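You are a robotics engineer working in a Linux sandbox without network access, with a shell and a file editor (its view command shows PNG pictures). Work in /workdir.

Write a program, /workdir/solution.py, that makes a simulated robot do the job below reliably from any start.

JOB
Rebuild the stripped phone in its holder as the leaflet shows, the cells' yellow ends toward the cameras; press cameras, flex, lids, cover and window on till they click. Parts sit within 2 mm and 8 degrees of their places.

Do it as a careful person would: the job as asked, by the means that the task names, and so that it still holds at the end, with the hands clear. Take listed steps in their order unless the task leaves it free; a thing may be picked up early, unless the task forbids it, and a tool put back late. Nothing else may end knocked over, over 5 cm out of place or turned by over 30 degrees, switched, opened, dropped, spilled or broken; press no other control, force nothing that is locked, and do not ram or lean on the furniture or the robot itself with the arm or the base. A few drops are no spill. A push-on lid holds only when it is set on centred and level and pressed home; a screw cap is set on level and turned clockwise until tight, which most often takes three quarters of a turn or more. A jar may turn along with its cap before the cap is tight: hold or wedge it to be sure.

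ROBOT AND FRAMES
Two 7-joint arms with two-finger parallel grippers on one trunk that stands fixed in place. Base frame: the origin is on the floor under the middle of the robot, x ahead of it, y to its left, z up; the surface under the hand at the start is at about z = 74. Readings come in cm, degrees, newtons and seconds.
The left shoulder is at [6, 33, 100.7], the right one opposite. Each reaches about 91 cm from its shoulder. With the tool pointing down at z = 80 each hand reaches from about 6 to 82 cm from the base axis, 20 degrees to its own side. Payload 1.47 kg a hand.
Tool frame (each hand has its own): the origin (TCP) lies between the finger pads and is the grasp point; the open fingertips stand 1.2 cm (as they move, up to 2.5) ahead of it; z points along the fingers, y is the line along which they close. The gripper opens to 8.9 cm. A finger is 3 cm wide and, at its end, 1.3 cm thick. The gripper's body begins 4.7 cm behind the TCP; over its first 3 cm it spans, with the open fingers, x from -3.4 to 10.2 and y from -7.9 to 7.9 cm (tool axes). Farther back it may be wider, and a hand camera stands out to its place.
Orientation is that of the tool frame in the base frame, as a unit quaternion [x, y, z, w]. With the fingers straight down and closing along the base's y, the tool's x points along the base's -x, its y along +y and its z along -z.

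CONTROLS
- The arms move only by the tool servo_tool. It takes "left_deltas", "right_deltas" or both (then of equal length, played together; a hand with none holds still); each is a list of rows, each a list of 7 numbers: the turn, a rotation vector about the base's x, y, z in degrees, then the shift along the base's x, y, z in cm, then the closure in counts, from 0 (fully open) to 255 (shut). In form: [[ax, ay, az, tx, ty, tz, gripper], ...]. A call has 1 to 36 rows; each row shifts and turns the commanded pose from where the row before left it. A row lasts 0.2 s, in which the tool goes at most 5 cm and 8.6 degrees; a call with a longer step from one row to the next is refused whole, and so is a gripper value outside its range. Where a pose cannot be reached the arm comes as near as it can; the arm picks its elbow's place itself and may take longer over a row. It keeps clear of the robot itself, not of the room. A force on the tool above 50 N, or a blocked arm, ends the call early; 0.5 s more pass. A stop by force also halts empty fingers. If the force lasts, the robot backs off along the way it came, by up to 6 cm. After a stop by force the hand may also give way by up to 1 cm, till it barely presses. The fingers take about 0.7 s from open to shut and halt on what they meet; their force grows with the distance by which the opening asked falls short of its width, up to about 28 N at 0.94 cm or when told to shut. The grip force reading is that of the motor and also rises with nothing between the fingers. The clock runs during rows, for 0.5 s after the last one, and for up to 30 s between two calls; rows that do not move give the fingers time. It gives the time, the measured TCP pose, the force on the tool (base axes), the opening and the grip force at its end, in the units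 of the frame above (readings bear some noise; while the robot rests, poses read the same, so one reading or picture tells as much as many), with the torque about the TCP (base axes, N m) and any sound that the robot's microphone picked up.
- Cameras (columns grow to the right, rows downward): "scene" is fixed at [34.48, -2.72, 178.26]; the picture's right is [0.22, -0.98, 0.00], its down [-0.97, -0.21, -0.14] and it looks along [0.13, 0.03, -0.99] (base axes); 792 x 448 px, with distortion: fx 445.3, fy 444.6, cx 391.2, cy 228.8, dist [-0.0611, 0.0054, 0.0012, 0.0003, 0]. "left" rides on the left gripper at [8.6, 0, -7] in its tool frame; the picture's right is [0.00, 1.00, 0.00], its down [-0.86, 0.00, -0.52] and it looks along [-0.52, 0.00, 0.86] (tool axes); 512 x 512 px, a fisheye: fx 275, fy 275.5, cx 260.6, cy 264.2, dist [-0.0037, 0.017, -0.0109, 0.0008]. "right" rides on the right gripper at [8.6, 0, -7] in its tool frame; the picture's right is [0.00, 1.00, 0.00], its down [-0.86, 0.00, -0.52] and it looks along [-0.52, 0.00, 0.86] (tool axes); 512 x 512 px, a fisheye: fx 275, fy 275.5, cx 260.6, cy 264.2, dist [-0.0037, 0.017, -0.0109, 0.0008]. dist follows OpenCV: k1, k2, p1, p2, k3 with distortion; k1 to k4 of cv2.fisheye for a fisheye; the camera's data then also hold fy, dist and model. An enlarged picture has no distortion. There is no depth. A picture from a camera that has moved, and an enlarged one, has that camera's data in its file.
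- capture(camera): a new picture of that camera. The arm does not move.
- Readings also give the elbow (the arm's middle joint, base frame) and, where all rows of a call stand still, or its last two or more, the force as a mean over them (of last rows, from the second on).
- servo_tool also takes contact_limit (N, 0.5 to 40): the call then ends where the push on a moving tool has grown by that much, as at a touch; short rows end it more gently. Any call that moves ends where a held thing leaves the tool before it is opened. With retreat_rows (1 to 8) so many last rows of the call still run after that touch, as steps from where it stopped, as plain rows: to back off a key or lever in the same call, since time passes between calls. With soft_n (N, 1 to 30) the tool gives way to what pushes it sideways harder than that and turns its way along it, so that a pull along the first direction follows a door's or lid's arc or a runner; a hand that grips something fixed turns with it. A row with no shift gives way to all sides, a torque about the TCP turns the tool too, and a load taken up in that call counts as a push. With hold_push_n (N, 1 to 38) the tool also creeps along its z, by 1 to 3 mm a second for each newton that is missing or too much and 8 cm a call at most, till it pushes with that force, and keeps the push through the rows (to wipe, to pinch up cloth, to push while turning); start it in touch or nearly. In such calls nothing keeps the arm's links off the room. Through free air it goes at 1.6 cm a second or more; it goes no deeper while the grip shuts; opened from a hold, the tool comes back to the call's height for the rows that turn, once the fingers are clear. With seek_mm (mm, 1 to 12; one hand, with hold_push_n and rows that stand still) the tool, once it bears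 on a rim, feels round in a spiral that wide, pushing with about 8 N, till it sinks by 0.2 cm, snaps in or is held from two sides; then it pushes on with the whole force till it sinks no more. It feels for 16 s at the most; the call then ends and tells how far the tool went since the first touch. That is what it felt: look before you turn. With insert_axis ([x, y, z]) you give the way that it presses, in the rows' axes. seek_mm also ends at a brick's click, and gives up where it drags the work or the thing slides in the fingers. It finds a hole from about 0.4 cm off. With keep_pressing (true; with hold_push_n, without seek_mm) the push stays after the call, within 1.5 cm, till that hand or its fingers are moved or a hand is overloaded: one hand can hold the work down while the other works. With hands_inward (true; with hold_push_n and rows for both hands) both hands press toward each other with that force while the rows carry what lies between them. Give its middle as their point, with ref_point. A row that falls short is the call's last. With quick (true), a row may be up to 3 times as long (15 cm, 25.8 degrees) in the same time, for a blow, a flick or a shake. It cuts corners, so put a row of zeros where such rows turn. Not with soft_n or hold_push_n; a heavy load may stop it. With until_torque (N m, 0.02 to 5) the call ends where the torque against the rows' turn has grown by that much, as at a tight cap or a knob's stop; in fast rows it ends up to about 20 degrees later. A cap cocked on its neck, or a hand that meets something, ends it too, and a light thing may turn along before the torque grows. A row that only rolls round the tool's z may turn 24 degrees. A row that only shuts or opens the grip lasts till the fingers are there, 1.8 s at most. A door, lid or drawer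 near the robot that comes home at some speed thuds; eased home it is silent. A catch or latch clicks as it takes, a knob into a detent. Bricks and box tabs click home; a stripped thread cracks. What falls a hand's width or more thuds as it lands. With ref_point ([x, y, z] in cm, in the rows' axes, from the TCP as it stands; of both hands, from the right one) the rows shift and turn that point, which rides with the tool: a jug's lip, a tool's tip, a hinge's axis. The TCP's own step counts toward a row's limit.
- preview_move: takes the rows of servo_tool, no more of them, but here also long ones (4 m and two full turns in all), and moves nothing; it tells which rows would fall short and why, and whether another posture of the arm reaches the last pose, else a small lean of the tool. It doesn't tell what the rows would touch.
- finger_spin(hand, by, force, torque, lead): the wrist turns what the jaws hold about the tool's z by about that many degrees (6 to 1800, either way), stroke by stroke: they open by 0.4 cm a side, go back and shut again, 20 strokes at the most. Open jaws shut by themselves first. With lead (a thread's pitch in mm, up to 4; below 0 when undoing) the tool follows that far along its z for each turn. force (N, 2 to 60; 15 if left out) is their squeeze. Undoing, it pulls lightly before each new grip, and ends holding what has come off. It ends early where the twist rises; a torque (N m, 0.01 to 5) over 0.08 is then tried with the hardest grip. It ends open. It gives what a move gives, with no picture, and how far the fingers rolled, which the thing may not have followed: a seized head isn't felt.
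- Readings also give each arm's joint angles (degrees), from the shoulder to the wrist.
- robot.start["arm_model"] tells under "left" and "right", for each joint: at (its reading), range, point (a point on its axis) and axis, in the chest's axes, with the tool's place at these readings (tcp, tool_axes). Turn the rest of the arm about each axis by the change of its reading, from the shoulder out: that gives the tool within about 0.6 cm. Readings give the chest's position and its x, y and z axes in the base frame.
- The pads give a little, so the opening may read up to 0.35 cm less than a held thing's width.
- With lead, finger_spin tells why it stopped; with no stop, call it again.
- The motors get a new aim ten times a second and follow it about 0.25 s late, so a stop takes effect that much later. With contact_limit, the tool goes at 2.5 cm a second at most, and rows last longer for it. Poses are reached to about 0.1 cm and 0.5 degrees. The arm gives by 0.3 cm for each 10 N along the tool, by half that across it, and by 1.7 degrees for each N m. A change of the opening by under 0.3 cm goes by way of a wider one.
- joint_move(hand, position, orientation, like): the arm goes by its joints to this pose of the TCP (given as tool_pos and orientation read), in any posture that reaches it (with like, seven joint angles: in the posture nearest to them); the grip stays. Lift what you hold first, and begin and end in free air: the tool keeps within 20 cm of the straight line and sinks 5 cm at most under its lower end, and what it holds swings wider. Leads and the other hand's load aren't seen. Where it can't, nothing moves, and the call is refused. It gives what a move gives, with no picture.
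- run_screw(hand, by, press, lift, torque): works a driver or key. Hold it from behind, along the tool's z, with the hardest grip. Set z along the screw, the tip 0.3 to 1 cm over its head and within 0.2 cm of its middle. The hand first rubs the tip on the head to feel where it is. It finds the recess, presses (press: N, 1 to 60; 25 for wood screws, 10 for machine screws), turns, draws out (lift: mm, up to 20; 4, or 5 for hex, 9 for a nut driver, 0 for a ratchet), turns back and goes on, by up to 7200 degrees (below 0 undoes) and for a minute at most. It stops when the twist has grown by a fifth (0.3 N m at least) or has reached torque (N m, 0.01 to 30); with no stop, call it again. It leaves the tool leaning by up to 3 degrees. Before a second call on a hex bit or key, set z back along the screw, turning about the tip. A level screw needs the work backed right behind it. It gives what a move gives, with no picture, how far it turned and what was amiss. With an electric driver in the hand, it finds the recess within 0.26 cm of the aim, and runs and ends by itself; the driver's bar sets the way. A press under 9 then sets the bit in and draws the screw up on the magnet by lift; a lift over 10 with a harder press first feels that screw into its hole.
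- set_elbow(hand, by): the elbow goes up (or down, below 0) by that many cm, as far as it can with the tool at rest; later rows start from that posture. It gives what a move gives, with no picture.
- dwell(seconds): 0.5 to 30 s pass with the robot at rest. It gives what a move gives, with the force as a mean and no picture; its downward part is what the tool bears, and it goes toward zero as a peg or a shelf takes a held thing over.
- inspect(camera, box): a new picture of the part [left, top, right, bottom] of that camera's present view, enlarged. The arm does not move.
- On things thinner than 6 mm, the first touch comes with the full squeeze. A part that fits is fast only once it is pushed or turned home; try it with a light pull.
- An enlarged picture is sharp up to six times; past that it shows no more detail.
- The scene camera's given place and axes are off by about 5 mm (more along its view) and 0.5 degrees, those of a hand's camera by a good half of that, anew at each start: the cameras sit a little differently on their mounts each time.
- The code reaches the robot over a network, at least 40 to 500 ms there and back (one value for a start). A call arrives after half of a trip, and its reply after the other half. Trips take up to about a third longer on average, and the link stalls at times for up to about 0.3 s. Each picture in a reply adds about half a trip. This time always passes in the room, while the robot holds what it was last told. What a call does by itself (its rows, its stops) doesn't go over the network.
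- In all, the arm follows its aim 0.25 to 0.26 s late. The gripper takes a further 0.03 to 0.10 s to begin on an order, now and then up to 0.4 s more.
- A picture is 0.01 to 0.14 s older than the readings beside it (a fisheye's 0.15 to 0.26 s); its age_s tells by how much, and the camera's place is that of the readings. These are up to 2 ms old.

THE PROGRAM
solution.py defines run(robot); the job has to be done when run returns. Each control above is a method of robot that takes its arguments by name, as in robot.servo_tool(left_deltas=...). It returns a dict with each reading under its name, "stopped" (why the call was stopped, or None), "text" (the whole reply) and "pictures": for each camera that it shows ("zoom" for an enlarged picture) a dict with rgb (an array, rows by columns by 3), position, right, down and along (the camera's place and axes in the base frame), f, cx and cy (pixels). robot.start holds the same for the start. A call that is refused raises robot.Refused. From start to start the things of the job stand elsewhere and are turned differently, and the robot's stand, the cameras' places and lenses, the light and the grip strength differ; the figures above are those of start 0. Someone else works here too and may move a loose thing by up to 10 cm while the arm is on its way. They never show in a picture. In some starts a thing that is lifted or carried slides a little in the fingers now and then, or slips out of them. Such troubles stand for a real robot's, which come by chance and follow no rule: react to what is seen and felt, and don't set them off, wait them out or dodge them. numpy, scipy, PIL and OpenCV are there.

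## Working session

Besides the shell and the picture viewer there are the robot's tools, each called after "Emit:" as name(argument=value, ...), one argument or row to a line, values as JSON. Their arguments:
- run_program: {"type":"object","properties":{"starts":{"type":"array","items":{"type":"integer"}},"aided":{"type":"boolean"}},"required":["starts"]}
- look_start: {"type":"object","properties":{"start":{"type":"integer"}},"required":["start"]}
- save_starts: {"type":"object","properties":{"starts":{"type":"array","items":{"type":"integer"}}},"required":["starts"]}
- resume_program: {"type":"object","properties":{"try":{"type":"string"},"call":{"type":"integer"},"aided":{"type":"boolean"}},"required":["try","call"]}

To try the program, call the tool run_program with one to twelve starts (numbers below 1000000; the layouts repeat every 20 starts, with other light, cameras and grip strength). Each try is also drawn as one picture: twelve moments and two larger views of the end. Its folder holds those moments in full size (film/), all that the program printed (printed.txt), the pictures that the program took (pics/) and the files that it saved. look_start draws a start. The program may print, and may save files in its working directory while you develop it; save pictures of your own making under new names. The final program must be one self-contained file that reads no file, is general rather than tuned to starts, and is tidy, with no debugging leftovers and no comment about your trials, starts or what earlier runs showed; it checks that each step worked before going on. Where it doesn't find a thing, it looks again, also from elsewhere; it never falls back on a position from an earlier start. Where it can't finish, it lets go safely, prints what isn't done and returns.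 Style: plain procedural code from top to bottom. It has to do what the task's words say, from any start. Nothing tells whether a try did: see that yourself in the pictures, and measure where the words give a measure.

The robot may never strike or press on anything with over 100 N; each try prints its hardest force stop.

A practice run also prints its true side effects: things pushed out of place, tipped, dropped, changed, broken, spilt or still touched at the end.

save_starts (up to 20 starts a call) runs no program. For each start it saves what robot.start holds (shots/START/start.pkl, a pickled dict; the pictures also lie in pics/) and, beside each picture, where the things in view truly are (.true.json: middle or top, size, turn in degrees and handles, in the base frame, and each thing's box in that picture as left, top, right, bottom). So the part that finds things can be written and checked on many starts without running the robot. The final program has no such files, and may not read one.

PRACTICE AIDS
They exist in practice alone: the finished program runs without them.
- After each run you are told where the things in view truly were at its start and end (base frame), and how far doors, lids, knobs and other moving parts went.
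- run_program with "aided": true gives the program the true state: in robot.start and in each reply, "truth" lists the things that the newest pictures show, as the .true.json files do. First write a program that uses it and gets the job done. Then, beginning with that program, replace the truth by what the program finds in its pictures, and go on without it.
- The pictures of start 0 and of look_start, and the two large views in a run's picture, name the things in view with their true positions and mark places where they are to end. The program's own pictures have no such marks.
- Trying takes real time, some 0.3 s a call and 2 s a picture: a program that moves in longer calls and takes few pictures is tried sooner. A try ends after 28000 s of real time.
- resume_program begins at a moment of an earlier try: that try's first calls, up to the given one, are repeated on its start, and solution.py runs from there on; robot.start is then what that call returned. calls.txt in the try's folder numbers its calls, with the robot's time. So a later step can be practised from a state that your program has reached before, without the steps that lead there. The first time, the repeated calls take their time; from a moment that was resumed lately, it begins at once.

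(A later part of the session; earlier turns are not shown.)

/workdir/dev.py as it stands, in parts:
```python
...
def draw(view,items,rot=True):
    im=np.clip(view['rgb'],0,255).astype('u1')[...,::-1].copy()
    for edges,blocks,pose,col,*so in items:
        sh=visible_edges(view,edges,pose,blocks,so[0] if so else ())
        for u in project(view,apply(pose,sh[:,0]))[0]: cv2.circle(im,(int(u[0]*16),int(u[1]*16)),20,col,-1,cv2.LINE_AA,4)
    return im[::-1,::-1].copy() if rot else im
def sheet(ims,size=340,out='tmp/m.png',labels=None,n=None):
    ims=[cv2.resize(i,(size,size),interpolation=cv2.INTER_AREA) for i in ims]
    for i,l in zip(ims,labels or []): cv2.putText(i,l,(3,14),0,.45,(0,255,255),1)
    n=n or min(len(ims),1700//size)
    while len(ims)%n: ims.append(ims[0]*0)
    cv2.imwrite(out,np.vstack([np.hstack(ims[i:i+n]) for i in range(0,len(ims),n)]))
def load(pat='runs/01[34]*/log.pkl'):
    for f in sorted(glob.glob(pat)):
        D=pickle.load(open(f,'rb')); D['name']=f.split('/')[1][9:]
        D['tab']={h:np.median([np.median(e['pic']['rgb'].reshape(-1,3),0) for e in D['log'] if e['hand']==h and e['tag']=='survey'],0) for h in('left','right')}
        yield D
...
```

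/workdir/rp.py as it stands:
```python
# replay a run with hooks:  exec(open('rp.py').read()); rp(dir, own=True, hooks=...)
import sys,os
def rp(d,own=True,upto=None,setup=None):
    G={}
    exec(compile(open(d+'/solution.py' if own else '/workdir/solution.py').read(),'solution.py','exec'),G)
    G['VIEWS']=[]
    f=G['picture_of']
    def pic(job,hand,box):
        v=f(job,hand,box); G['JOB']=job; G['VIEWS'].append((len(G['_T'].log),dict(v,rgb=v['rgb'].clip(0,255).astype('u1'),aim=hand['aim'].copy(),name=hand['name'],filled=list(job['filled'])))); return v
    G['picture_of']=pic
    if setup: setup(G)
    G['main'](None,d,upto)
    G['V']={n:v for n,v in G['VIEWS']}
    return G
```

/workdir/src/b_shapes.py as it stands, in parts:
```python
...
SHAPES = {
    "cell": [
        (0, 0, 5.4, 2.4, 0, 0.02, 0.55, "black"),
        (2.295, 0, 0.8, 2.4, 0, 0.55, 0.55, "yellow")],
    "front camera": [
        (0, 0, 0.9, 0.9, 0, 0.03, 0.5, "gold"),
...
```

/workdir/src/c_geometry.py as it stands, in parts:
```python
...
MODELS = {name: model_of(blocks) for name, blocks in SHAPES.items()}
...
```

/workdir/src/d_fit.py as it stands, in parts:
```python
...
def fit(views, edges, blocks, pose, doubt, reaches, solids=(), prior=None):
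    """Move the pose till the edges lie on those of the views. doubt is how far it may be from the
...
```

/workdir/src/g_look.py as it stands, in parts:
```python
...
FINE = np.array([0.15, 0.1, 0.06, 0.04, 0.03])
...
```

Emit:
run_program(
  starts=[5,8,14,0],
)

```text
start 5: the program ran to its end; ended at 337 s after 228 calls; force stops 0; side effects: none; picture: runs/019_start5/film.png
truly, at the start (base frame, cm): battery cell middle [32.1, 29.3, 74.3], turned 58.0 degrees; battery cell middle [55.6, 12.2, 74.3], turned -67.0 degrees; earpiece middle [25.8, -10.9, 74.3], turned 9.0 degrees; main board middle [42.0, 20.2, 74.3], turned -164.0 degrees; usb board middle [30.7, 8.9, 74.3], turned -53.0 degrees; loudspeaker middle [44.0, 9.8, 74.3], turned -143.0 degrees; vibration motor middle [28.1, 21.2, 74.3], turned -93.0 degrees; front camera middle [61.1, 7.5, 74.3], turned -6.0 degrees; wide camera middle [60.5, -5.9, 74.4], turned -7.0 degrees; zoom camera middle [32.0, 16.7, 74.4], turned -144.0 degrees; flex bridge middle [45.3, -15.8, 74.3], turned -114.0 degrees; copper shield lid middle [55.4, -11.2, 74.2], turned -16.0 degrees; speaker lid middle [42.3, 26.5, 74.2], turned 9.0 degrees; teal back cover middle [33.6, -18.9, 74.5], turned 5.0 degrees; camera window middle [62.9, 0.2, 74.2], turned 63.0 degrees; parts rest middle [53.5, 0.0, 74.5], turned -90.0 degrees
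truly, at the end (base frame, cm): battery cell middle [37.5, -1.4, 76.9], turned -90.0 degrees; battery cell middle [37.5, 1.4, 76.9], turned -90.0 degrees; earpiece middle [25.8, -11.0, 74.3], turned 10.0 degrees; main board middle [42.0, 20.2, 74.3], turned -164.0 degrees; usb board middle [30.7, 8.9, 74.3], turned -53.0 degrees; loudspeaker middle [44.0, 9.8, 74.3], turned -143.0 degrees; vibration motor middle [28.1, 21.2, 74.3], turned -93.0 degrees; front camera middle [44.1, -2.0, 76.9], turned -90.0 degrees; wide camera middle [60.5, -5.9, 74.4], turned -7.0 degrees; zoom camera middle [32.0, 16.7, 74.4], turned -144.0 degrees; flex bridge middle [45.3, -15.8, 74.3], turned -114.0 degrees; copper shield lid middle [55.4, -11.2, 74.2], turned -16.0 degrees; speaker lid middle [42.3, 26.5, 74.2], turned 9.0 degrees; teal back cover middle [33.6, -18.9, 74.5], turned 5.0 degrees; camera window middle [62.9, 0.2, 74.2], turned 63.0 degrees; laminating mould middle [33.0, 62.5, 76.6], turned -90.0 degrees
Not done: earpiece
cpu 20 calls 228 t 337

start 8: the program ran to its end; ended at 684 s after 378 calls; force stops 0; side effects: none; picture: runs/019_start8/film.png
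truly, at the start (base frame, cm): battery cell middle [26.3, 3.1, 74.3], turned 31.0 degrees; battery cell middle [45.6, 18.9, 74.3], turned 95.0 degrees; earpiece middle [56.9, 7.6, 74.3], turned -21.0 degrees; main board middle [43.2, 10.9, 74.3], turned 50.0 degrees; usb board middle [28.3, 17.7, 74.3], turned 99.0 degrees; loudspeaker middle [61.5, -0.2, 74.3], turned -93.0 degrees; vibration motor middle [28.0, -13.8, 74.3], turned -98.0 degrees; front camera middle [26.3, 25.3, 74.3], turned 8.0 degrees; wide camera middle [35.3, 4.8, 74.4], turned -17.0 degrees; zoom camera middle [40.3, 3.9, 74.4], turned 83.0 degrees; flex bridge middle [28.5, -30.7, 74.3], turned 123.0 degrees; copper shield lid middle [25.7, -4.1, 74.2], turned -13.0 degrees; speaker lid middle [57.2, -19.7, 74.2], turned -80.0 degrees; teal back cover middle [41.1, -24.9, 74.5], turned -50.0 degrees; camera window middle [34.4, 16.1, 74.2], turned 169.0 degrees; parts rest middle [53.5, -5.0, 74.5], turned -90.0 degrees
truly, at the end (base frame, cm): battery cell middle [37.6, -3.6, 76.9], turned -90.0 degrees; battery cell middle [37.5, -6.4, 76.9], turned -90.0 degrees; earpiece middle [44.1, -5.2, 76.9], turned -90.0 degrees; main board middle [43.2, 10.9, 74.3], turned 50.0 degrees; usb board middle [25.4, 1.4, 74.3], turned -1.0 degrees; loudspeaker middle [61.5, -0.2, 74.3], turned -93.0 degrees; vibration motor middle [28.0, -13.8, 74.3], turned -98.0 degrees; front camera middle [44.1, -7.0, 76.9], turned 179.0 degrees; wide camera middle [35.3, 4.8, 74.4], turned -17.0 degrees; zoom camera middle [40.3, 3.9, 74.4], turned 83.0 degrees; flex bridge middle [28.5, -30.7, 74.3], turned 123.0 degrees; copper shield lid middle [25.7, -4.1, 74.2], turned -13.0 degrees; speaker lid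 middle [57.2, -19.7, 74.2], turned -80.0 degrees; teal back cover middle [41.1, -24.9, 74.5], turned -50.0 degrees; camera window middle [34.4, 16.1, 74.2], turned 169.0 degrees; laminating mould middle [33.0, 57.5, 76.6], turned -90.0 degrees
Not done: usb board
cpu 25 calls 378 t 683

start 14: the program ran to its end; ended at 301 s after 206 calls; force stops 0; side effects: none; picture: runs/019_start14/film.png
truly, at the start (base frame, cm): battery cell middle [43.8, 17.9, 74.3], turned 40.0 degrees; battery cell middle [33.2, 29.0, 74.3], turned 145.0 degrees; earpiece middle [59.0, -7.9, 74.3], turned -142.0 degrees; main board middle [27.2, 11.3, 74.3], turned 70.0 degrees; usb board middle [55.7, -18.2, 74.3], turned 171.0 degrees; loudspeaker middle [25.5, -10.8, 74.3], turned -149.0 degrees; front camera middle [50.6, 18.7, 74.3], turned 17.0 degrees; wide camera middle [41.6, -15.5, 74.4], turned -69.0 degrees; zoom camera middle [43.1, 31.2, 74.4], turned 7.0 degrees; flex bridge middle [25.7, -3.6, 74.3], turned 160.0 degrees; copper shield lid middle [49.8, -14.3, 74.2], turned 94.0 degrees; speaker lid middle [34.7, 12.8, 74.2], turned -115.0 degrees; teal back cover middle [32.8, -23.1, 74.5], turned 108.0 degrees; camera window middle [44.6, -28.0, 74.2], turned -26.0 degrees; parts rest middle [53.5, 0.0, 74.5], turned -90.0 degrees; end guide middle [45.4, 42.5, 75.1], turned -92.0 degrees
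truly, at the end (base frame, cm): battery cell middle [37.6, -1.4, 76.9], turned -90.0 degrees; battery cell middle [37.6, 1.4, 76.9], turned -90.0 degrees; earpiece middle [59.0, -7.9, 74.3], turned -142.0 degrees; main board middle [27.2, 11.3, 74.3], turned 70.0 degrees; usb board middle [55.7, -18.2, 74.3], turned 171.0 degrees; loudspeaker middle [25.5, -10.8, 74.3], turned -149.0 degrees; front camera middle [50.6, 18.6, 74.3], turned 17.0 degrees; wide camera middle [41.6, -15.5, 74.4], turned -69.0 degrees; zoom camera middle [43.1, 31.2, 74.4], turned 7.0 degrees; flex bridge middle [25.7, -3.6, 74.3], turned 160.0 degrees; copper shield lid middle [49.8, -14.3, 74.2], turned 94.0 degrees; speaker lid middle [34.7, 12.8, 74.2], turned -115.0 degrees; teal back cover middle [32.8, -23.1, 74.5], turned 108.0 degrees; camera window middle [44.6, -28.0, 74.2], turned -26.0 degrees; laminating mould middle [33.0, 62.5, 76.6], turned -90.0 degrees; end guide middle [33.0, 42.5, 75.1], turned -94.0 degrees
Not done: front camera
cpu 20 calls 206 t 301

start 0: the program ran to its end; ended at 498 s after 320 calls; force stops 0; side effects: none; picture: runs/019_start0/film.png
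truly, at the start (base frame, cm): battery cell middle [50.4, -20.3, 74.3], turned 76.0 degrees; battery cell middle [48.6, 17.2, 74.3], turned -134.0 degrees; earpiece middle [73.3, -13.8, 74.3], turned -9.0 degrees; main board middle [66.1, 20.4, 74.3], turned 138.0 degrees; usb board middle [54.8, 19.4, 74.3], turned 140.0 degrees; loudspeaker middle [40.8, 0.5, 74.3], turned 135.0 degrees; vibration motor middle [43.1, -14.0, 74.3], turned 133.0 degrees; front camera middle [65.0, -20.2, 74.3], turned 32.0 degrees; wide camera middle [57.1, -13.8, 74.4], turned -172.0 degrees; zoom camera middle [43.9, 24.8, 74.4], turned 138.0 degrees; flex bridge middle [63.3, -12.5, 74.3], turned 46.0 degrees; copper shield lid middle [41.0, 1.7, 74.6], turned -139.0 degrees; speaker lid middle [49.4, 9.0, 74.2], turned 138.0 degrees; teal back cover middle [64.4, -28.9, 74.5], turned 87.0 degrees; camera window middle [72.6, -19.9, 74.2], turned 155.0 degrees; end guide middle [54.2, 42.5, 75.1], turned -88.0 degrees
truly, at the end (base frame, cm): battery cell middle [52.6, -1.4, 76.9], turned -90.0 degrees; battery cell middle [52.6, 1.4, 76.9], turned -90.0 degrees; earpiece middle [72.7, -13.8, 74.3], turned -11.0 degrees; main board middle [66.1, 20.4, 74.3], turned 138.0 degrees; usb board middle [54.8, 19.4, 74.3], turned 140.0 degrees; loudspeaker middle [40.4, 0.6, 74.3], turned 134.0 degrees; vibration motor middle [43.1, -14.0, 74.3], turned 133.0 degrees; front camera middle [59.0, -2.1, 76.9], turned 90.0 degrees; wide camera middle [57.1, -13.8, 74.4], turned -172.0 degrees; zoom camera middle [43.9, 24.8, 74.4], turned 138.0 degrees; flex bridge middle [63.3, -12.5, 74.3], turned 46.0 degrees; copper shield lid middle [39.6, 5.7, 74.2], turned -180.0 degrees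; speaker lid middle [49.4, 9.0, 74.2], turned 138.0 degrees; teal back cover middle [64.4, -28.9, 74.5], turned 87.0 degrees; camera window middle [72.6, -19.9, 74.2], turned 155.0 degrees; laminating mould middle [48.0, 62.5, 76.6], turned -90.0 degrees
Not done: earpiece
cpu 33 calls 320 t 498
```

```bash
cd /workdir; cut -c1-190 runs/019_start8/trace.txt | tail -n +4; for s in 5 14 0; do echo == $s; tail -n 9 runs/019_start$s/trace.txt | cut -c1-190; done
```

```text
#62 lying_flat main board 0.46 [43.1 10.9] -> [43.01 10.82 73.93] y140.1 t0.0 0.94
#64 lying_flat front camera 0.43 [26.2 25.3] -> [26.25 25.22 73.99] y8.2 t0.0 0.83
#66 lying_flat cell 0.70 [26.2  3.1] -> [26.2   2.97 73.84] y120.9 t0.5 0.90
#75 take cell left take 90 put 90 off 0.00 w 5.4 room 0.55/0.34 depth 0.45 gap 0.11 lean 0 slant 0 => [ 0.07  0.01 -2.27] y-89.9 t1.6 w 5.41 depth 0.48
#79 sight_held [ 0.02 -0.13  0.38] y0.2 t0.8 slid 0.07 0.71
#81 sight_held [-0.02 -0.06  0.39] y-0.3 t0.7 slid 0.07 0.79
#83 sight_held [0.05 0.   0.47] y0.2 t0.6 slid 0.07 0.72
  set down:
#85 sight_held [0.01 0.06 0.14] y0.2 t0.7 slid 0.07 0.83
#92 sight_seated left cell [-0.02  0.01 -0.01] y-0.1 t1.1 0.84
SETTLED left cell True
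#94 lying_flat cell 0.67 [45.6 18.9] -> [45.59 18.95 73.87] y-175.1 t0.6 0.91
#104 take cell left take 90 put 90 off 0.00 w 5.4 room 0.55/0.34 depth 0.45 gap 0.11 lean 0 slant 0 => [ 0.01  0.02 -2.3 ] y-90.3 t1.5 w 5.40 depth 0.45
#108 sight_held [ 0.03 -0.09  0.41] y0.1 t0.8 slid 0.07 0.62
#110 sight_held [ 0.04 -0.11  0.42] y0.1 t1.3 slid 0.06 0.66
#112 sight_held [-0.06  0.02  0.31] y0.1 t1.4 slid 0.07 0.56
#114 sight_held [-0.02  0.04  0.42] y0.1 t1.0 slid 0.06 0.65
  set down:
#116 sight_held [0.04 0.01 0.2 ] y0.1 t0.1 slid 0.07 0.70
#123 sight_seated right cell [-0.03  0.02  0.01] y0.1 t0.6 0.84
SETTLED right cell True
#125 lying_flat front camera 1.83 [26.3 25.2] -> [26.16 25.26 73.94] y8.2 t0.0 0.91
#134 take front camera left take 180 put 0 off -0.25 w 0.9 room 0.50/0.29 depth 0.45 gap 0.16 lean 0 slant 0 => None w 0.88
#140 lying_flat front camera 1.91 [26.2 25.3] -> [26.23 25.38 74.  ] y9.5 t0.0 0.94
#149 take front camera left take 180 put 0 off 0.00 w 0.9 room 0.50/0.29 depth 0.45 gap 0.16 lean 0 slant 0 => [ 0.06  0.01 -2.52] y-179.8 t0.0 w 0.87 depth 0.46
#153 sight_held [ 0.   -0.17  0.38] y180.0 t0.5 slid 0.01 0.33
#155 sight_held [-0.1   0.06  0.53] y-179.7 t0.6 slid 0.01 0.53
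#157 sight_held [0.   0.   0.53] y179.6 t0.3 slid 0.01 0.40
  set down:
#159 sight_held [ 0.1  -0.02  0.21] y179.5 t0.4 slid 0.01 0.41
#166 sight_seated front camera [ 0.01 -0.02  0.17] y-0.6 t0.7 0.84
   #170 servo_tool heard: snap | stopped in row 19: TOUCH
#171 press front camera 0.0 10 clicks 1
#175 sight_seated front camera [0.   0.   0.05] y-0.9 t0.6 0.86
SETTLED front camera True
#179 lying_flat earpiece 0.79 [57.   7.5] -> [56.95  7.52 73.98] y68.9 t0.1 0.99
#188 take earpiece right take 270 put 270 off -0.22 w 0.8 room 0.50/0.29 depth 0.45 gap 0.16 lean 0 slant 0 => None w 0.80
#194 lying_flat earpiece 1.99 [56.9  7.5] -> [56.98  7.59 74.03] y68.8 t0.1 0.99
#203 take earpiece right take 270 put 270 off -0.22 w 0.8 room 0.50/0.29 depth 0.45 gap 0.16 lean 0 slant 0 => None w 0.78
#209 lying_flat earpiece 1.99 [57.   7.6] -> [56.95  7.6  74.05] y68.8 t0.1 0.99
#218 take earpiece right take 270 put 270 off -0.22 w 0.8 room 0.50/0.29 depth 0.45 gap 0.16 lean 0 slant 0 => None w 0.80
#224 lying_flat earpiece 1.99 [56.9  7.6] -> [56.66  6.89 74.  ] y68.7 t0.1 0.96
#234 take earpiece right take 270 put 270 off -0.22 w 0.8 room 0.50/0.29 depth 0.45 gap 0.16 lean 0 slant 0 => [ 0.23  0.   -2.53] y90.0 t0.4 w 0.80 depth 0.44
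#239 sight_held [ 0.   -0.05  0.28] y-0.0 t0.1 slid 0.01 0.41
#241 sight_held [ 0.   -0.06  0.36] y0.0 t0.2 slid 0.01 0.31
#243 sight_held [-0.    0.08  0.35] y-0.1 t0.4 slid 0.01 0.36
#245 sight_held [-0.02 -0.04  0.46] y-0.0 t0.2 slid 0.01 0.34
  set down:
#247 sight_held [0.02 0.01 0.1 ] y-0.0 t0.2 slid 0.05 0.35
#254 sight_seated earpiece [ 0.03 -0.01  0.03] y-0.1 t1.5 0.97
SETTLED earpiece True
#256 lying_flat usb board 0.60 [28.2 17.8] -> [28.29 17.61 73.95] y-170.9 t0.0 0.96
#266 take usb board right take 180 put 180 off 0.00 w 1.0 room 0.35/0.29 depth 0.35 gap 0.06 lean 0 slant 0 => [-0.63  0.09 -2.69] y-179.2 t0.8 w 0.98 depth 0.29
#270 sight_held [ 0.09 -0.01  0.48] y0.1 t0.8 slid 0.04 0.35
#272 sight_held [ 0.02 -0.11  0.38] y-0.4 t0.8 slid 0.02 0.24
#279 lay_down usb board 0.95 [25.6  1.6]
#282 lying_flat usb board 0.95 [25.6  1.6] -> [25.45  1.62 74.02] y90.0 t0.0 0.94
#291 take usb board right take 180 put 180 off 0.00 w 1.0 room 0.35/0.29 depth 0.35 gap 0.06 lean 0 slant 0 => [-0.51 -0.   -2.69] y179.9 t0.8 w 1.02 depth 0.29
#295 sight_held [ 0.14 -0.02  0.61] y-0.1 t1.1 slid 0.01 0.21
#302 lay_down usb board 0.95 [25.5  1.4]
#305 lying_flat usb board 0.95 [25.5  1.4] -> [25.57  1.43 74.01] y90.0 t0.0 0.94
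#314 take usb board right take 180 put 180 off 0.00 w 1.0 room 0.35/0.29 depth 0.35 gap 0.06 lean 0 slant 0 => None w 0.48
#320 lying_flat usb board 1.94 [25.6  1.4] -> [25.71  1.38 73.98] y89.9 t0.0 0.94
#327 take usb board right take 180 put 180 off 0.00 w 1.0 room 0.35/0.29 depth 0.35 gap 0.06 lean 0 slant 0 => None w 1.50
#333 lying_flat usb board 1.94 [25.7  1.4] -> [25.56  1.42 74.03] y89.7 t0.0 0.94
#342 take usb board right take 180 put 180 off 0.00 w 1.0 room 0.35/0.29 depth 0.35 gap 0.06 lean 0 slant 0 => [-0.51  0.02 -2.68] y-179.0 t0.4 w 1.01 depth 0.30
#346 sight_held [ 0.06 -0.01  0.41] y-0.7 t0.6 slid 0.03 0.21
#353 lay_down usb board 0.95 [25.5  1.4]
#356 lying_flat usb board 0.95 [25.5  1.4] -> [25.5   1.39 73.95] y90.1 t0.0 0.94
#365 take usb board right take 180 put 180 off 0.00 w 1.0 room 0.35/0.29 depth 0.35 gap 0.06 lean 0 slant 0 => [-0.45  0.02 -2.68] y-179.0 t0.6 w 0.99 depth 0.31
#369 sight_held [ 0.   -0.06  0.45] y-0.6 t0.7 slid 0.03 0.25
#376 lay_down usb board 0.95 [25.5  1.4]
cpu 25 calls 378 t 683
== 5
   #221 servo_tool hardest press of base, trunk or arm so far: 54 N | stops so far: 1
   #222 servo_tool hardest press of base, trunk or arm so far: 54 N | stops so far: 1
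#223 take earpiece left take 90 put 90 off 0.23 w 0.8 room 0.50/0.29 depth 0.45 gap 0.16 lean 0 slant 0 => None w 0.79
   #224 servo_tool hardest press of base, trunk or arm so far: 54 N | stops so far: 1
   #225 servo_tool hardest press of base, trunk or arm so far: 54 N | stops so far: 1
   #226 servo_tool hardest press of base, trunk or arm so far: 54 N | stops so far: 1
   #227 joint_move hardest press of base, trunk or arm so far: 54 N | stops so far: 1
   #228 joint_move hardest press of base, trunk or arm so far: 54 N | stops so far: 1
cpu 20 calls 228 t 337
== 14
   #199 servo_tool hardest press of base, trunk or arm so far: 37 N | stops so far: 1
   #200 servo_tool hardest press of base, trunk or arm so far: 37 N | stops so far: 1
#201 take front camera left take 180 put 0 off 0.00 w 0.9 room 0.50/0.29 depth 0.45 gap 0.16 lean 0 slant 0 => None w 0.89
   #202 servo_tool hardest press of base, trunk or arm so far: 37 N | stops so far: 1
   #203 servo_tool hardest press of base, trunk or arm so far: 37 N | stops so far: 1
   #204 servo_tool hardest press of base, trunk or arm so far: 37 N | stops so far: 1
   #205 joint_move hardest press of base, trunk or arm so far: 37 N | stops so far: 1
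   #206 joint_move hardest press of base, trunk or arm so far: 37 N | stops so far: 1
cpu 20 calls 206 t 301
== 0
#261 lying_flat earpiece 1.99 [ 73.4 -13.9] -> [ 73.34 -13.82  74.02] y81.1 t0.1 0.99
#270 take earpiece right take 270 put 270 off -0.22 w 0.8 room 0.50/0.29 depth 0.45 gap 0.16 lean 0 slant 0 => None w 0.80
#276 lying_flat earpiece 1.99 [ 73.3 -13.8] -> [ 73.22 -13.75  74.02] y81.1 t0.1 0.99
#285 take earpiece right take 270 put 270 off -0.22 w 0.8 room 0.50/0.29 depth 0.45 gap 0.16 lean 0 slant 0 => None w 0.80
#291 lying_flat earpiece 1.99 [ 73.2 -13.7] -> [ 73.28 -13.89  74.08] y81.1 t0.1 0.99
#300 take earpiece right take 270 put 270 off -0.22 w 0.8 room 0.50/0.29 depth 0.45 gap 0.16 lean 0 slant 0 => None w 0.81
#306 lying_flat earpiece 1.99 [ 73.3 -13.9] -> [ 72.87 -13.74  74.11] y81.1 t0.1 0.99
#315 take earpiece right take 270 put 270 off -0.22 w 0.8 room 0.50/0.29 depth 0.45 gap 0.16 lean 0 slant 0 => None w 0.79
cpu 33 calls 320 t 498
```

```bash
cd /workdir && for s in 5 14; do grep -n -m2 -B3 "hardest" runs/019_start$s/trace.txt | cut -c1-250; done; python3 - <<'E'
import pickle,numpy as np
for s in (5,14):
    L=pickle.load(open(f'runs/019_start{s}/tape.pkl','rb'))['log']
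    k=next(i for i,e in enumerate(L) if 'hardest' in e['r'].get('text',''))
    for i in range(k-3,k+2):
        e=L[i]; r=e['r']
        print(i+1,e['name'],{k:np.round(v,1).tolist() if k!='hand' else v for k,v in e['kw'].items() if k in('position','like','hand')},r.get('t'),'L',r.get('left_tool_pos'),r.get('left_joint angles'),r.get('left_elbow'),'R',r.get('right_tool_pos'),r.get('right_elbow'),r.get('stopped'))
E
```

```text
1-#11 calibrate right [ 0.14  0.36 -0.17] [-0.17 -0.    0.04] | ['[38.43 -0.02 76.59] y-0.1 t0.1', '[38.36 -0.09 76.56] y-0.0 t0.1']
2-#23 calibrate left [-0.18  0.38 -0.  ] [ 0.15 -0.09  0.16] | ['[38.49  0.04 76.59] y-0.0 t0.2', '[38.46  0.1  76.57] y0.0 t0.2']
3:   #51 joint_move the right forearm leant on something, up to 54 N | hardest press of base, trunk or arm so far: 54 N | stops so far: 1 | stopped: the arm was blocked (forearm on something outside); the commanded pose is now the measured one
4:   #52 joint_move hardest press of base, trunk or arm so far: 54 N | stops so far: 1
1-#11 calibrate right [ 0.03  0.13 -0.07] [-0.03 -0.05  0.03] | ['[38.44  0.   76.66] y0.0 t0.2', '[38.52  0.03 76.59] y-0.0 t0.2']
2-#23 calibrate left [ 0.25 -0.08 -0.16] [0.11 0.21 0.19] | ['[38.48  0.04 76.59] y-0.0 t0.2', '[38.39  0.09 76.64] y-0.0 t0.2']
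3:   #51 joint_move the right forearm leant on something, up to 38 N | hardest press of base, trunk or arm so far: 37 N | stops so far: 1 | stopped: the arm was blocked; the commanded pose is now the measured one
4:   #52 joint_move hardest press of base, trunk or arm so far: 37 N | stops so far: 1
48 inspect {} None L None None None R None None None
49 joint_move {'hand': 'right', 'position': [40.4, -9.4, 94.0], 'like': [34.4, -8.1, 0.0, 130.4, 0.0, 57.7, 124.4]} 85.4 L [32.01, 57.99, 103.97] [-41.5, -23.0, -2.0, 127.3, -0.8, 75.8, -43.1] [0.79, 28.86, 129.51] R [40.41, -9.48, 93.98] [6.4, -31.95, 130.34] None
50 inspect {} None L None None None R None None None
51 joint_move {'hand': 'right', 'position': [28.8, -24.0, 94.0], 'like': [21.5, -46.5, 0.0, 159.1, 0.0, 67.4, -68.5]} 90.3 L [32.02, 57.99, 103.96] [-41.5, -23.0, -2.0, 127.3, -0.8, 75.7, -43.1] [0.79, 28.86, 129.51] R [32.73, -20.07, 94.95] [-5.17, -37.18, 128.07] stopped (right hand): the arm was blocked (forearm on something outside); the commanded pose is now the measured one
52 joint_move {'hand': 'right', 'position': [40.4, -25.4, 94.0], 'like': [12.5, -21.0, 0.0, 142.5, 0.0, 58.5, 102.5]} 93.4 L [32.01, 57.99, 103.97] [-41.5, -23.0, -2.0, 127.3, -0.8, 75.8, -43.1] [0.79, 28.86, 129.51] R [40.49, -25.36, 94.03] [0.38, -33.6, 130.14] None
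48 inspect {} None L None None None R None None None
49 joint_move {'hand': 'right', 'position': [40.5, -9.4, 94.0], 'like': [34.5, -8.1, 0.0, 130.3, 0.0, 57.7, 124.5]} 82.8 L [32.02, 57.95, 104.02] [-40.6, -23.1, -2.7, 127.5, -1.0, 75.6, -42.9] [0.82, 28.78, 129.79] R [40.39, -9.2, 93.93] [6.97, -32.18, 130.35] None
50 inspect {} None L None None None R None None None
51 joint_move {'hand': 'right', 'position': [28.9, -24.0, 94.0], 'like': [21.6, -46.5, 0.0, 159.0, 0.0, 67.5, -68.4]} 87.3 L [32.02, 57.94, 104.02] [-40.6, -23.1, -2.7, 127.5, -0.9, 75.6, -42.9] [0.82, 28.78, 129.79] R [33.4, -19.09, 95.24] [-4.31, -37.31, 128.39] stopped (right hand): the arm was blocked; the commanded pose is now the measured one
52 joint_move {'hand': 'right', 'position': [40.5, -25.4, 94.0], 'like': [12.5, -21.0, 0.0, 142.4, 0.0, 58.6, 102.5]} 90.1 L [32.02, 57.94, 104.03] [-40.6, -23.1, -2.7, 127.5, -1.0, 75.6, -42.9] [0.82, 28.78, 129.79] R [40.51, -25.36, 93.96] [0.4, -33.88, 129.99] None
```

View /workdir/runs/019_start5/film.png

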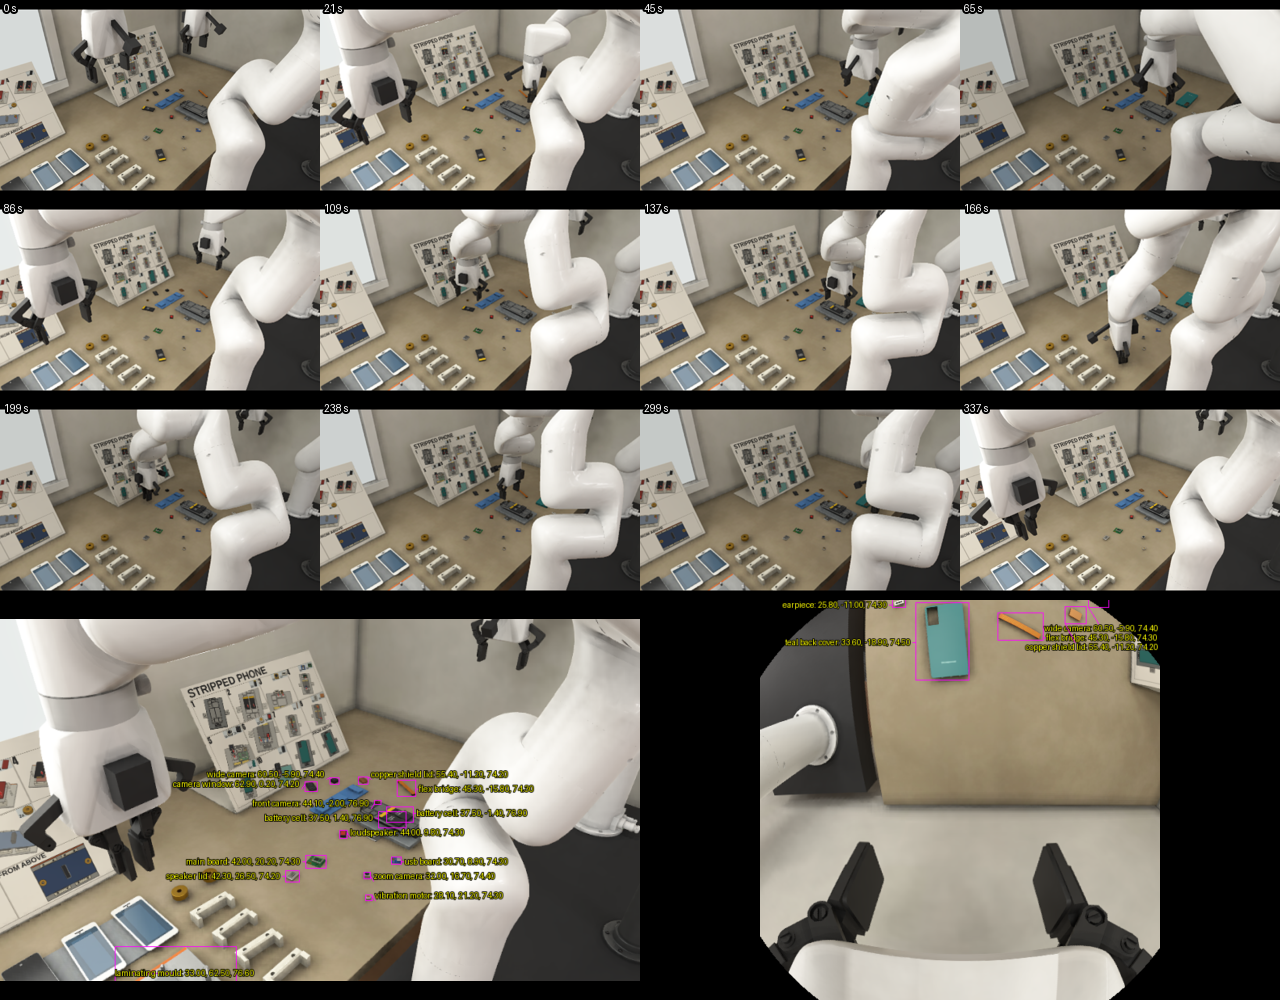

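```bash
cd /workdir; export OMP_NUM_THREADS=1; cat > t24.py <<'E'
exec(open('rp.py').read()); exec(open('dev.py').read())
REC=[]
def setup(G):
    f=G['track']
    def tr(views,name,pose,doubt,reaches=FINE,solids=()):
        r=f(views,name,pose,doubt,reaches,solids)
        m=MODELS[name]; sh=fit(views,m['edges'],m['blocks'],r[0],np.full(6,.001),(.03,))[1]
        REC.append((len(G['_T'].log),name,views[0],r[0],r[1],sh,doubt)); return r
    G['track']=tr
G=rp('runs/019_start8',setup=setup)
sel=[r for r in REC if r[6][0]<.25]
for n,name,v,p,s,sh,d in sel: print(n,name,'%.2f edge %.2f'%(s,sh),end=' | ')
want=(85,134,153,188,239,270,295,346)
ims=[draw(v,[(MODELS[name]['edges'],SHAPES[name],p,(0,0,255))]) for n,name,v,p,s,sh,d in sel if n in want]
sheet(ims,420,labels=[str(n) for n in want])
L=G['_T'].log
for a,b in ((305,314),(320,327)):
    for n in range(a,b+1):
        e=L[n-1]; r=e['r']
        if e['name']=='servo_tool': print(n,np.array(e['kw']['right_deltas'])[:,3:6].sum(0),r['right_tool_pos'],r['right_width'],r['right_wrist_force'],bool(r['stopped']))
E
python3 t24.py
```

```text
Not done: usb board
75 cell 0.41 edge 0.73 | 79 cell 0.71 edge 0.88 | 81 cell 0.79 edge 0.88 | 83 cell 0.72 edge 0.88 | 85 cell 0.83 edge 0.89 | 104 cell 0.75 edge 0.75 | 108 cell 0.62 edge 0.72 | 110 cell 0.66 edge 0.75 | 112 cell 0.56 edge 0.79 | 114 cell 0.65 edge 0.80 | 116 cell 0.70 edge 0.86 | 134 front camera 0.28 edge 0.85 | 149 front camera 0.44 edge 0.85 | 153 front camera 0.33 edge 0.84 | 155 front camera 0.53 edge 0.83 | 157 front camera 0.40 edge 0.83 | 159 front camera 0.41 edge 0.84 | 188 earpiece 0.25 edge 0.85 | 203 earpiece 0.30 edge 0.84 | 218 earpiece 0.28 edge 0.87 | 234 earpiece 0.54 edge 0.89 | 239 earpiece 0.41 edge 0.87 | 241 earpiece 0.31 edge 0.85 | 243 earpiece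 0.36 edge 0.85 | 245 earpiece 0.34 edge 0.86 | 247 earpiece 0.35 edge 0.86 | 266 usb board 0.54 edge 0.82 | 270 usb board 0.35 edge 0.67 | 272 usb board 0.24 edge 0.64 | 291 usb board 0.57 edge 0.79 | 295 usb board 0.21 edge 0.71 | 314 usb board 0.02 edge 0.35 | 342 usb board 0.63 edge 0.78 | 346 usb board 0.21 edge 0.71 | 365 usb board 0.55 edge 0.78 | 369 usb board 0.25 edge 0.75 | 306 [ 0.07 -0.01  0.  ] [25.44, 0.97, 81.63] 1.63 [-0.5, 0.1, -0.1] False
307 [ 0.    0.   -4.02] [25.56, 0.94, 77.5] 1.63 [-0.1, 0.3, 0.3] False
309 [0.04 0.1  0.  ] [25.71, 1.0, 77.47] 1.63 [0.2, -0.1, 0.5] False
310 [ 0.    0.   -1.22] [25.49, 0.99, 76.64] 1.63 [0.3, -0.5, 1.0] True
311 [ 0.    0.   -0.01] [25.49, 1.0, 76.64] 1.63 [0.5, -0.3, 0.5] False
312 [0. 0. 0.] [25.5, 1.01, 76.67] 0.98 [0.1, -0.7, 0.9] False
313 [0.  0.  1.2] [25.75, 0.99, 77.82] 0.48 [-1.0, -0.1, 0.2] False
321 [ 0.14 -0.05  0.  ] [25.54, 0.84, 81.45] 1.72 [-0.1, -0.5, -1.1] False
322 [ 0.    0.   -4.02] [25.75, 0.89, 77.56] 1.72 [1.2, -0.2, -0.4] False
324 [-0.15  0.02  0.  ] [25.59, 0.92, 77.5] 1.72 [-0.4, -0.8, -0.1] False
325 [ 0.    0.   -1.26] [25.52, 0.83, 76.53] 1.72 [0.4, 0.1, 0.4] True
326 [ 0.    0.   -0.01] [25.52, 0.83, 76.53] 1.72 [0.2, 0.4, 0.3] False
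327 [0. 0. 0.] [25.52, 0.86, 76.57] 1.5 [-0.5, -0.3, 1.7] False
```

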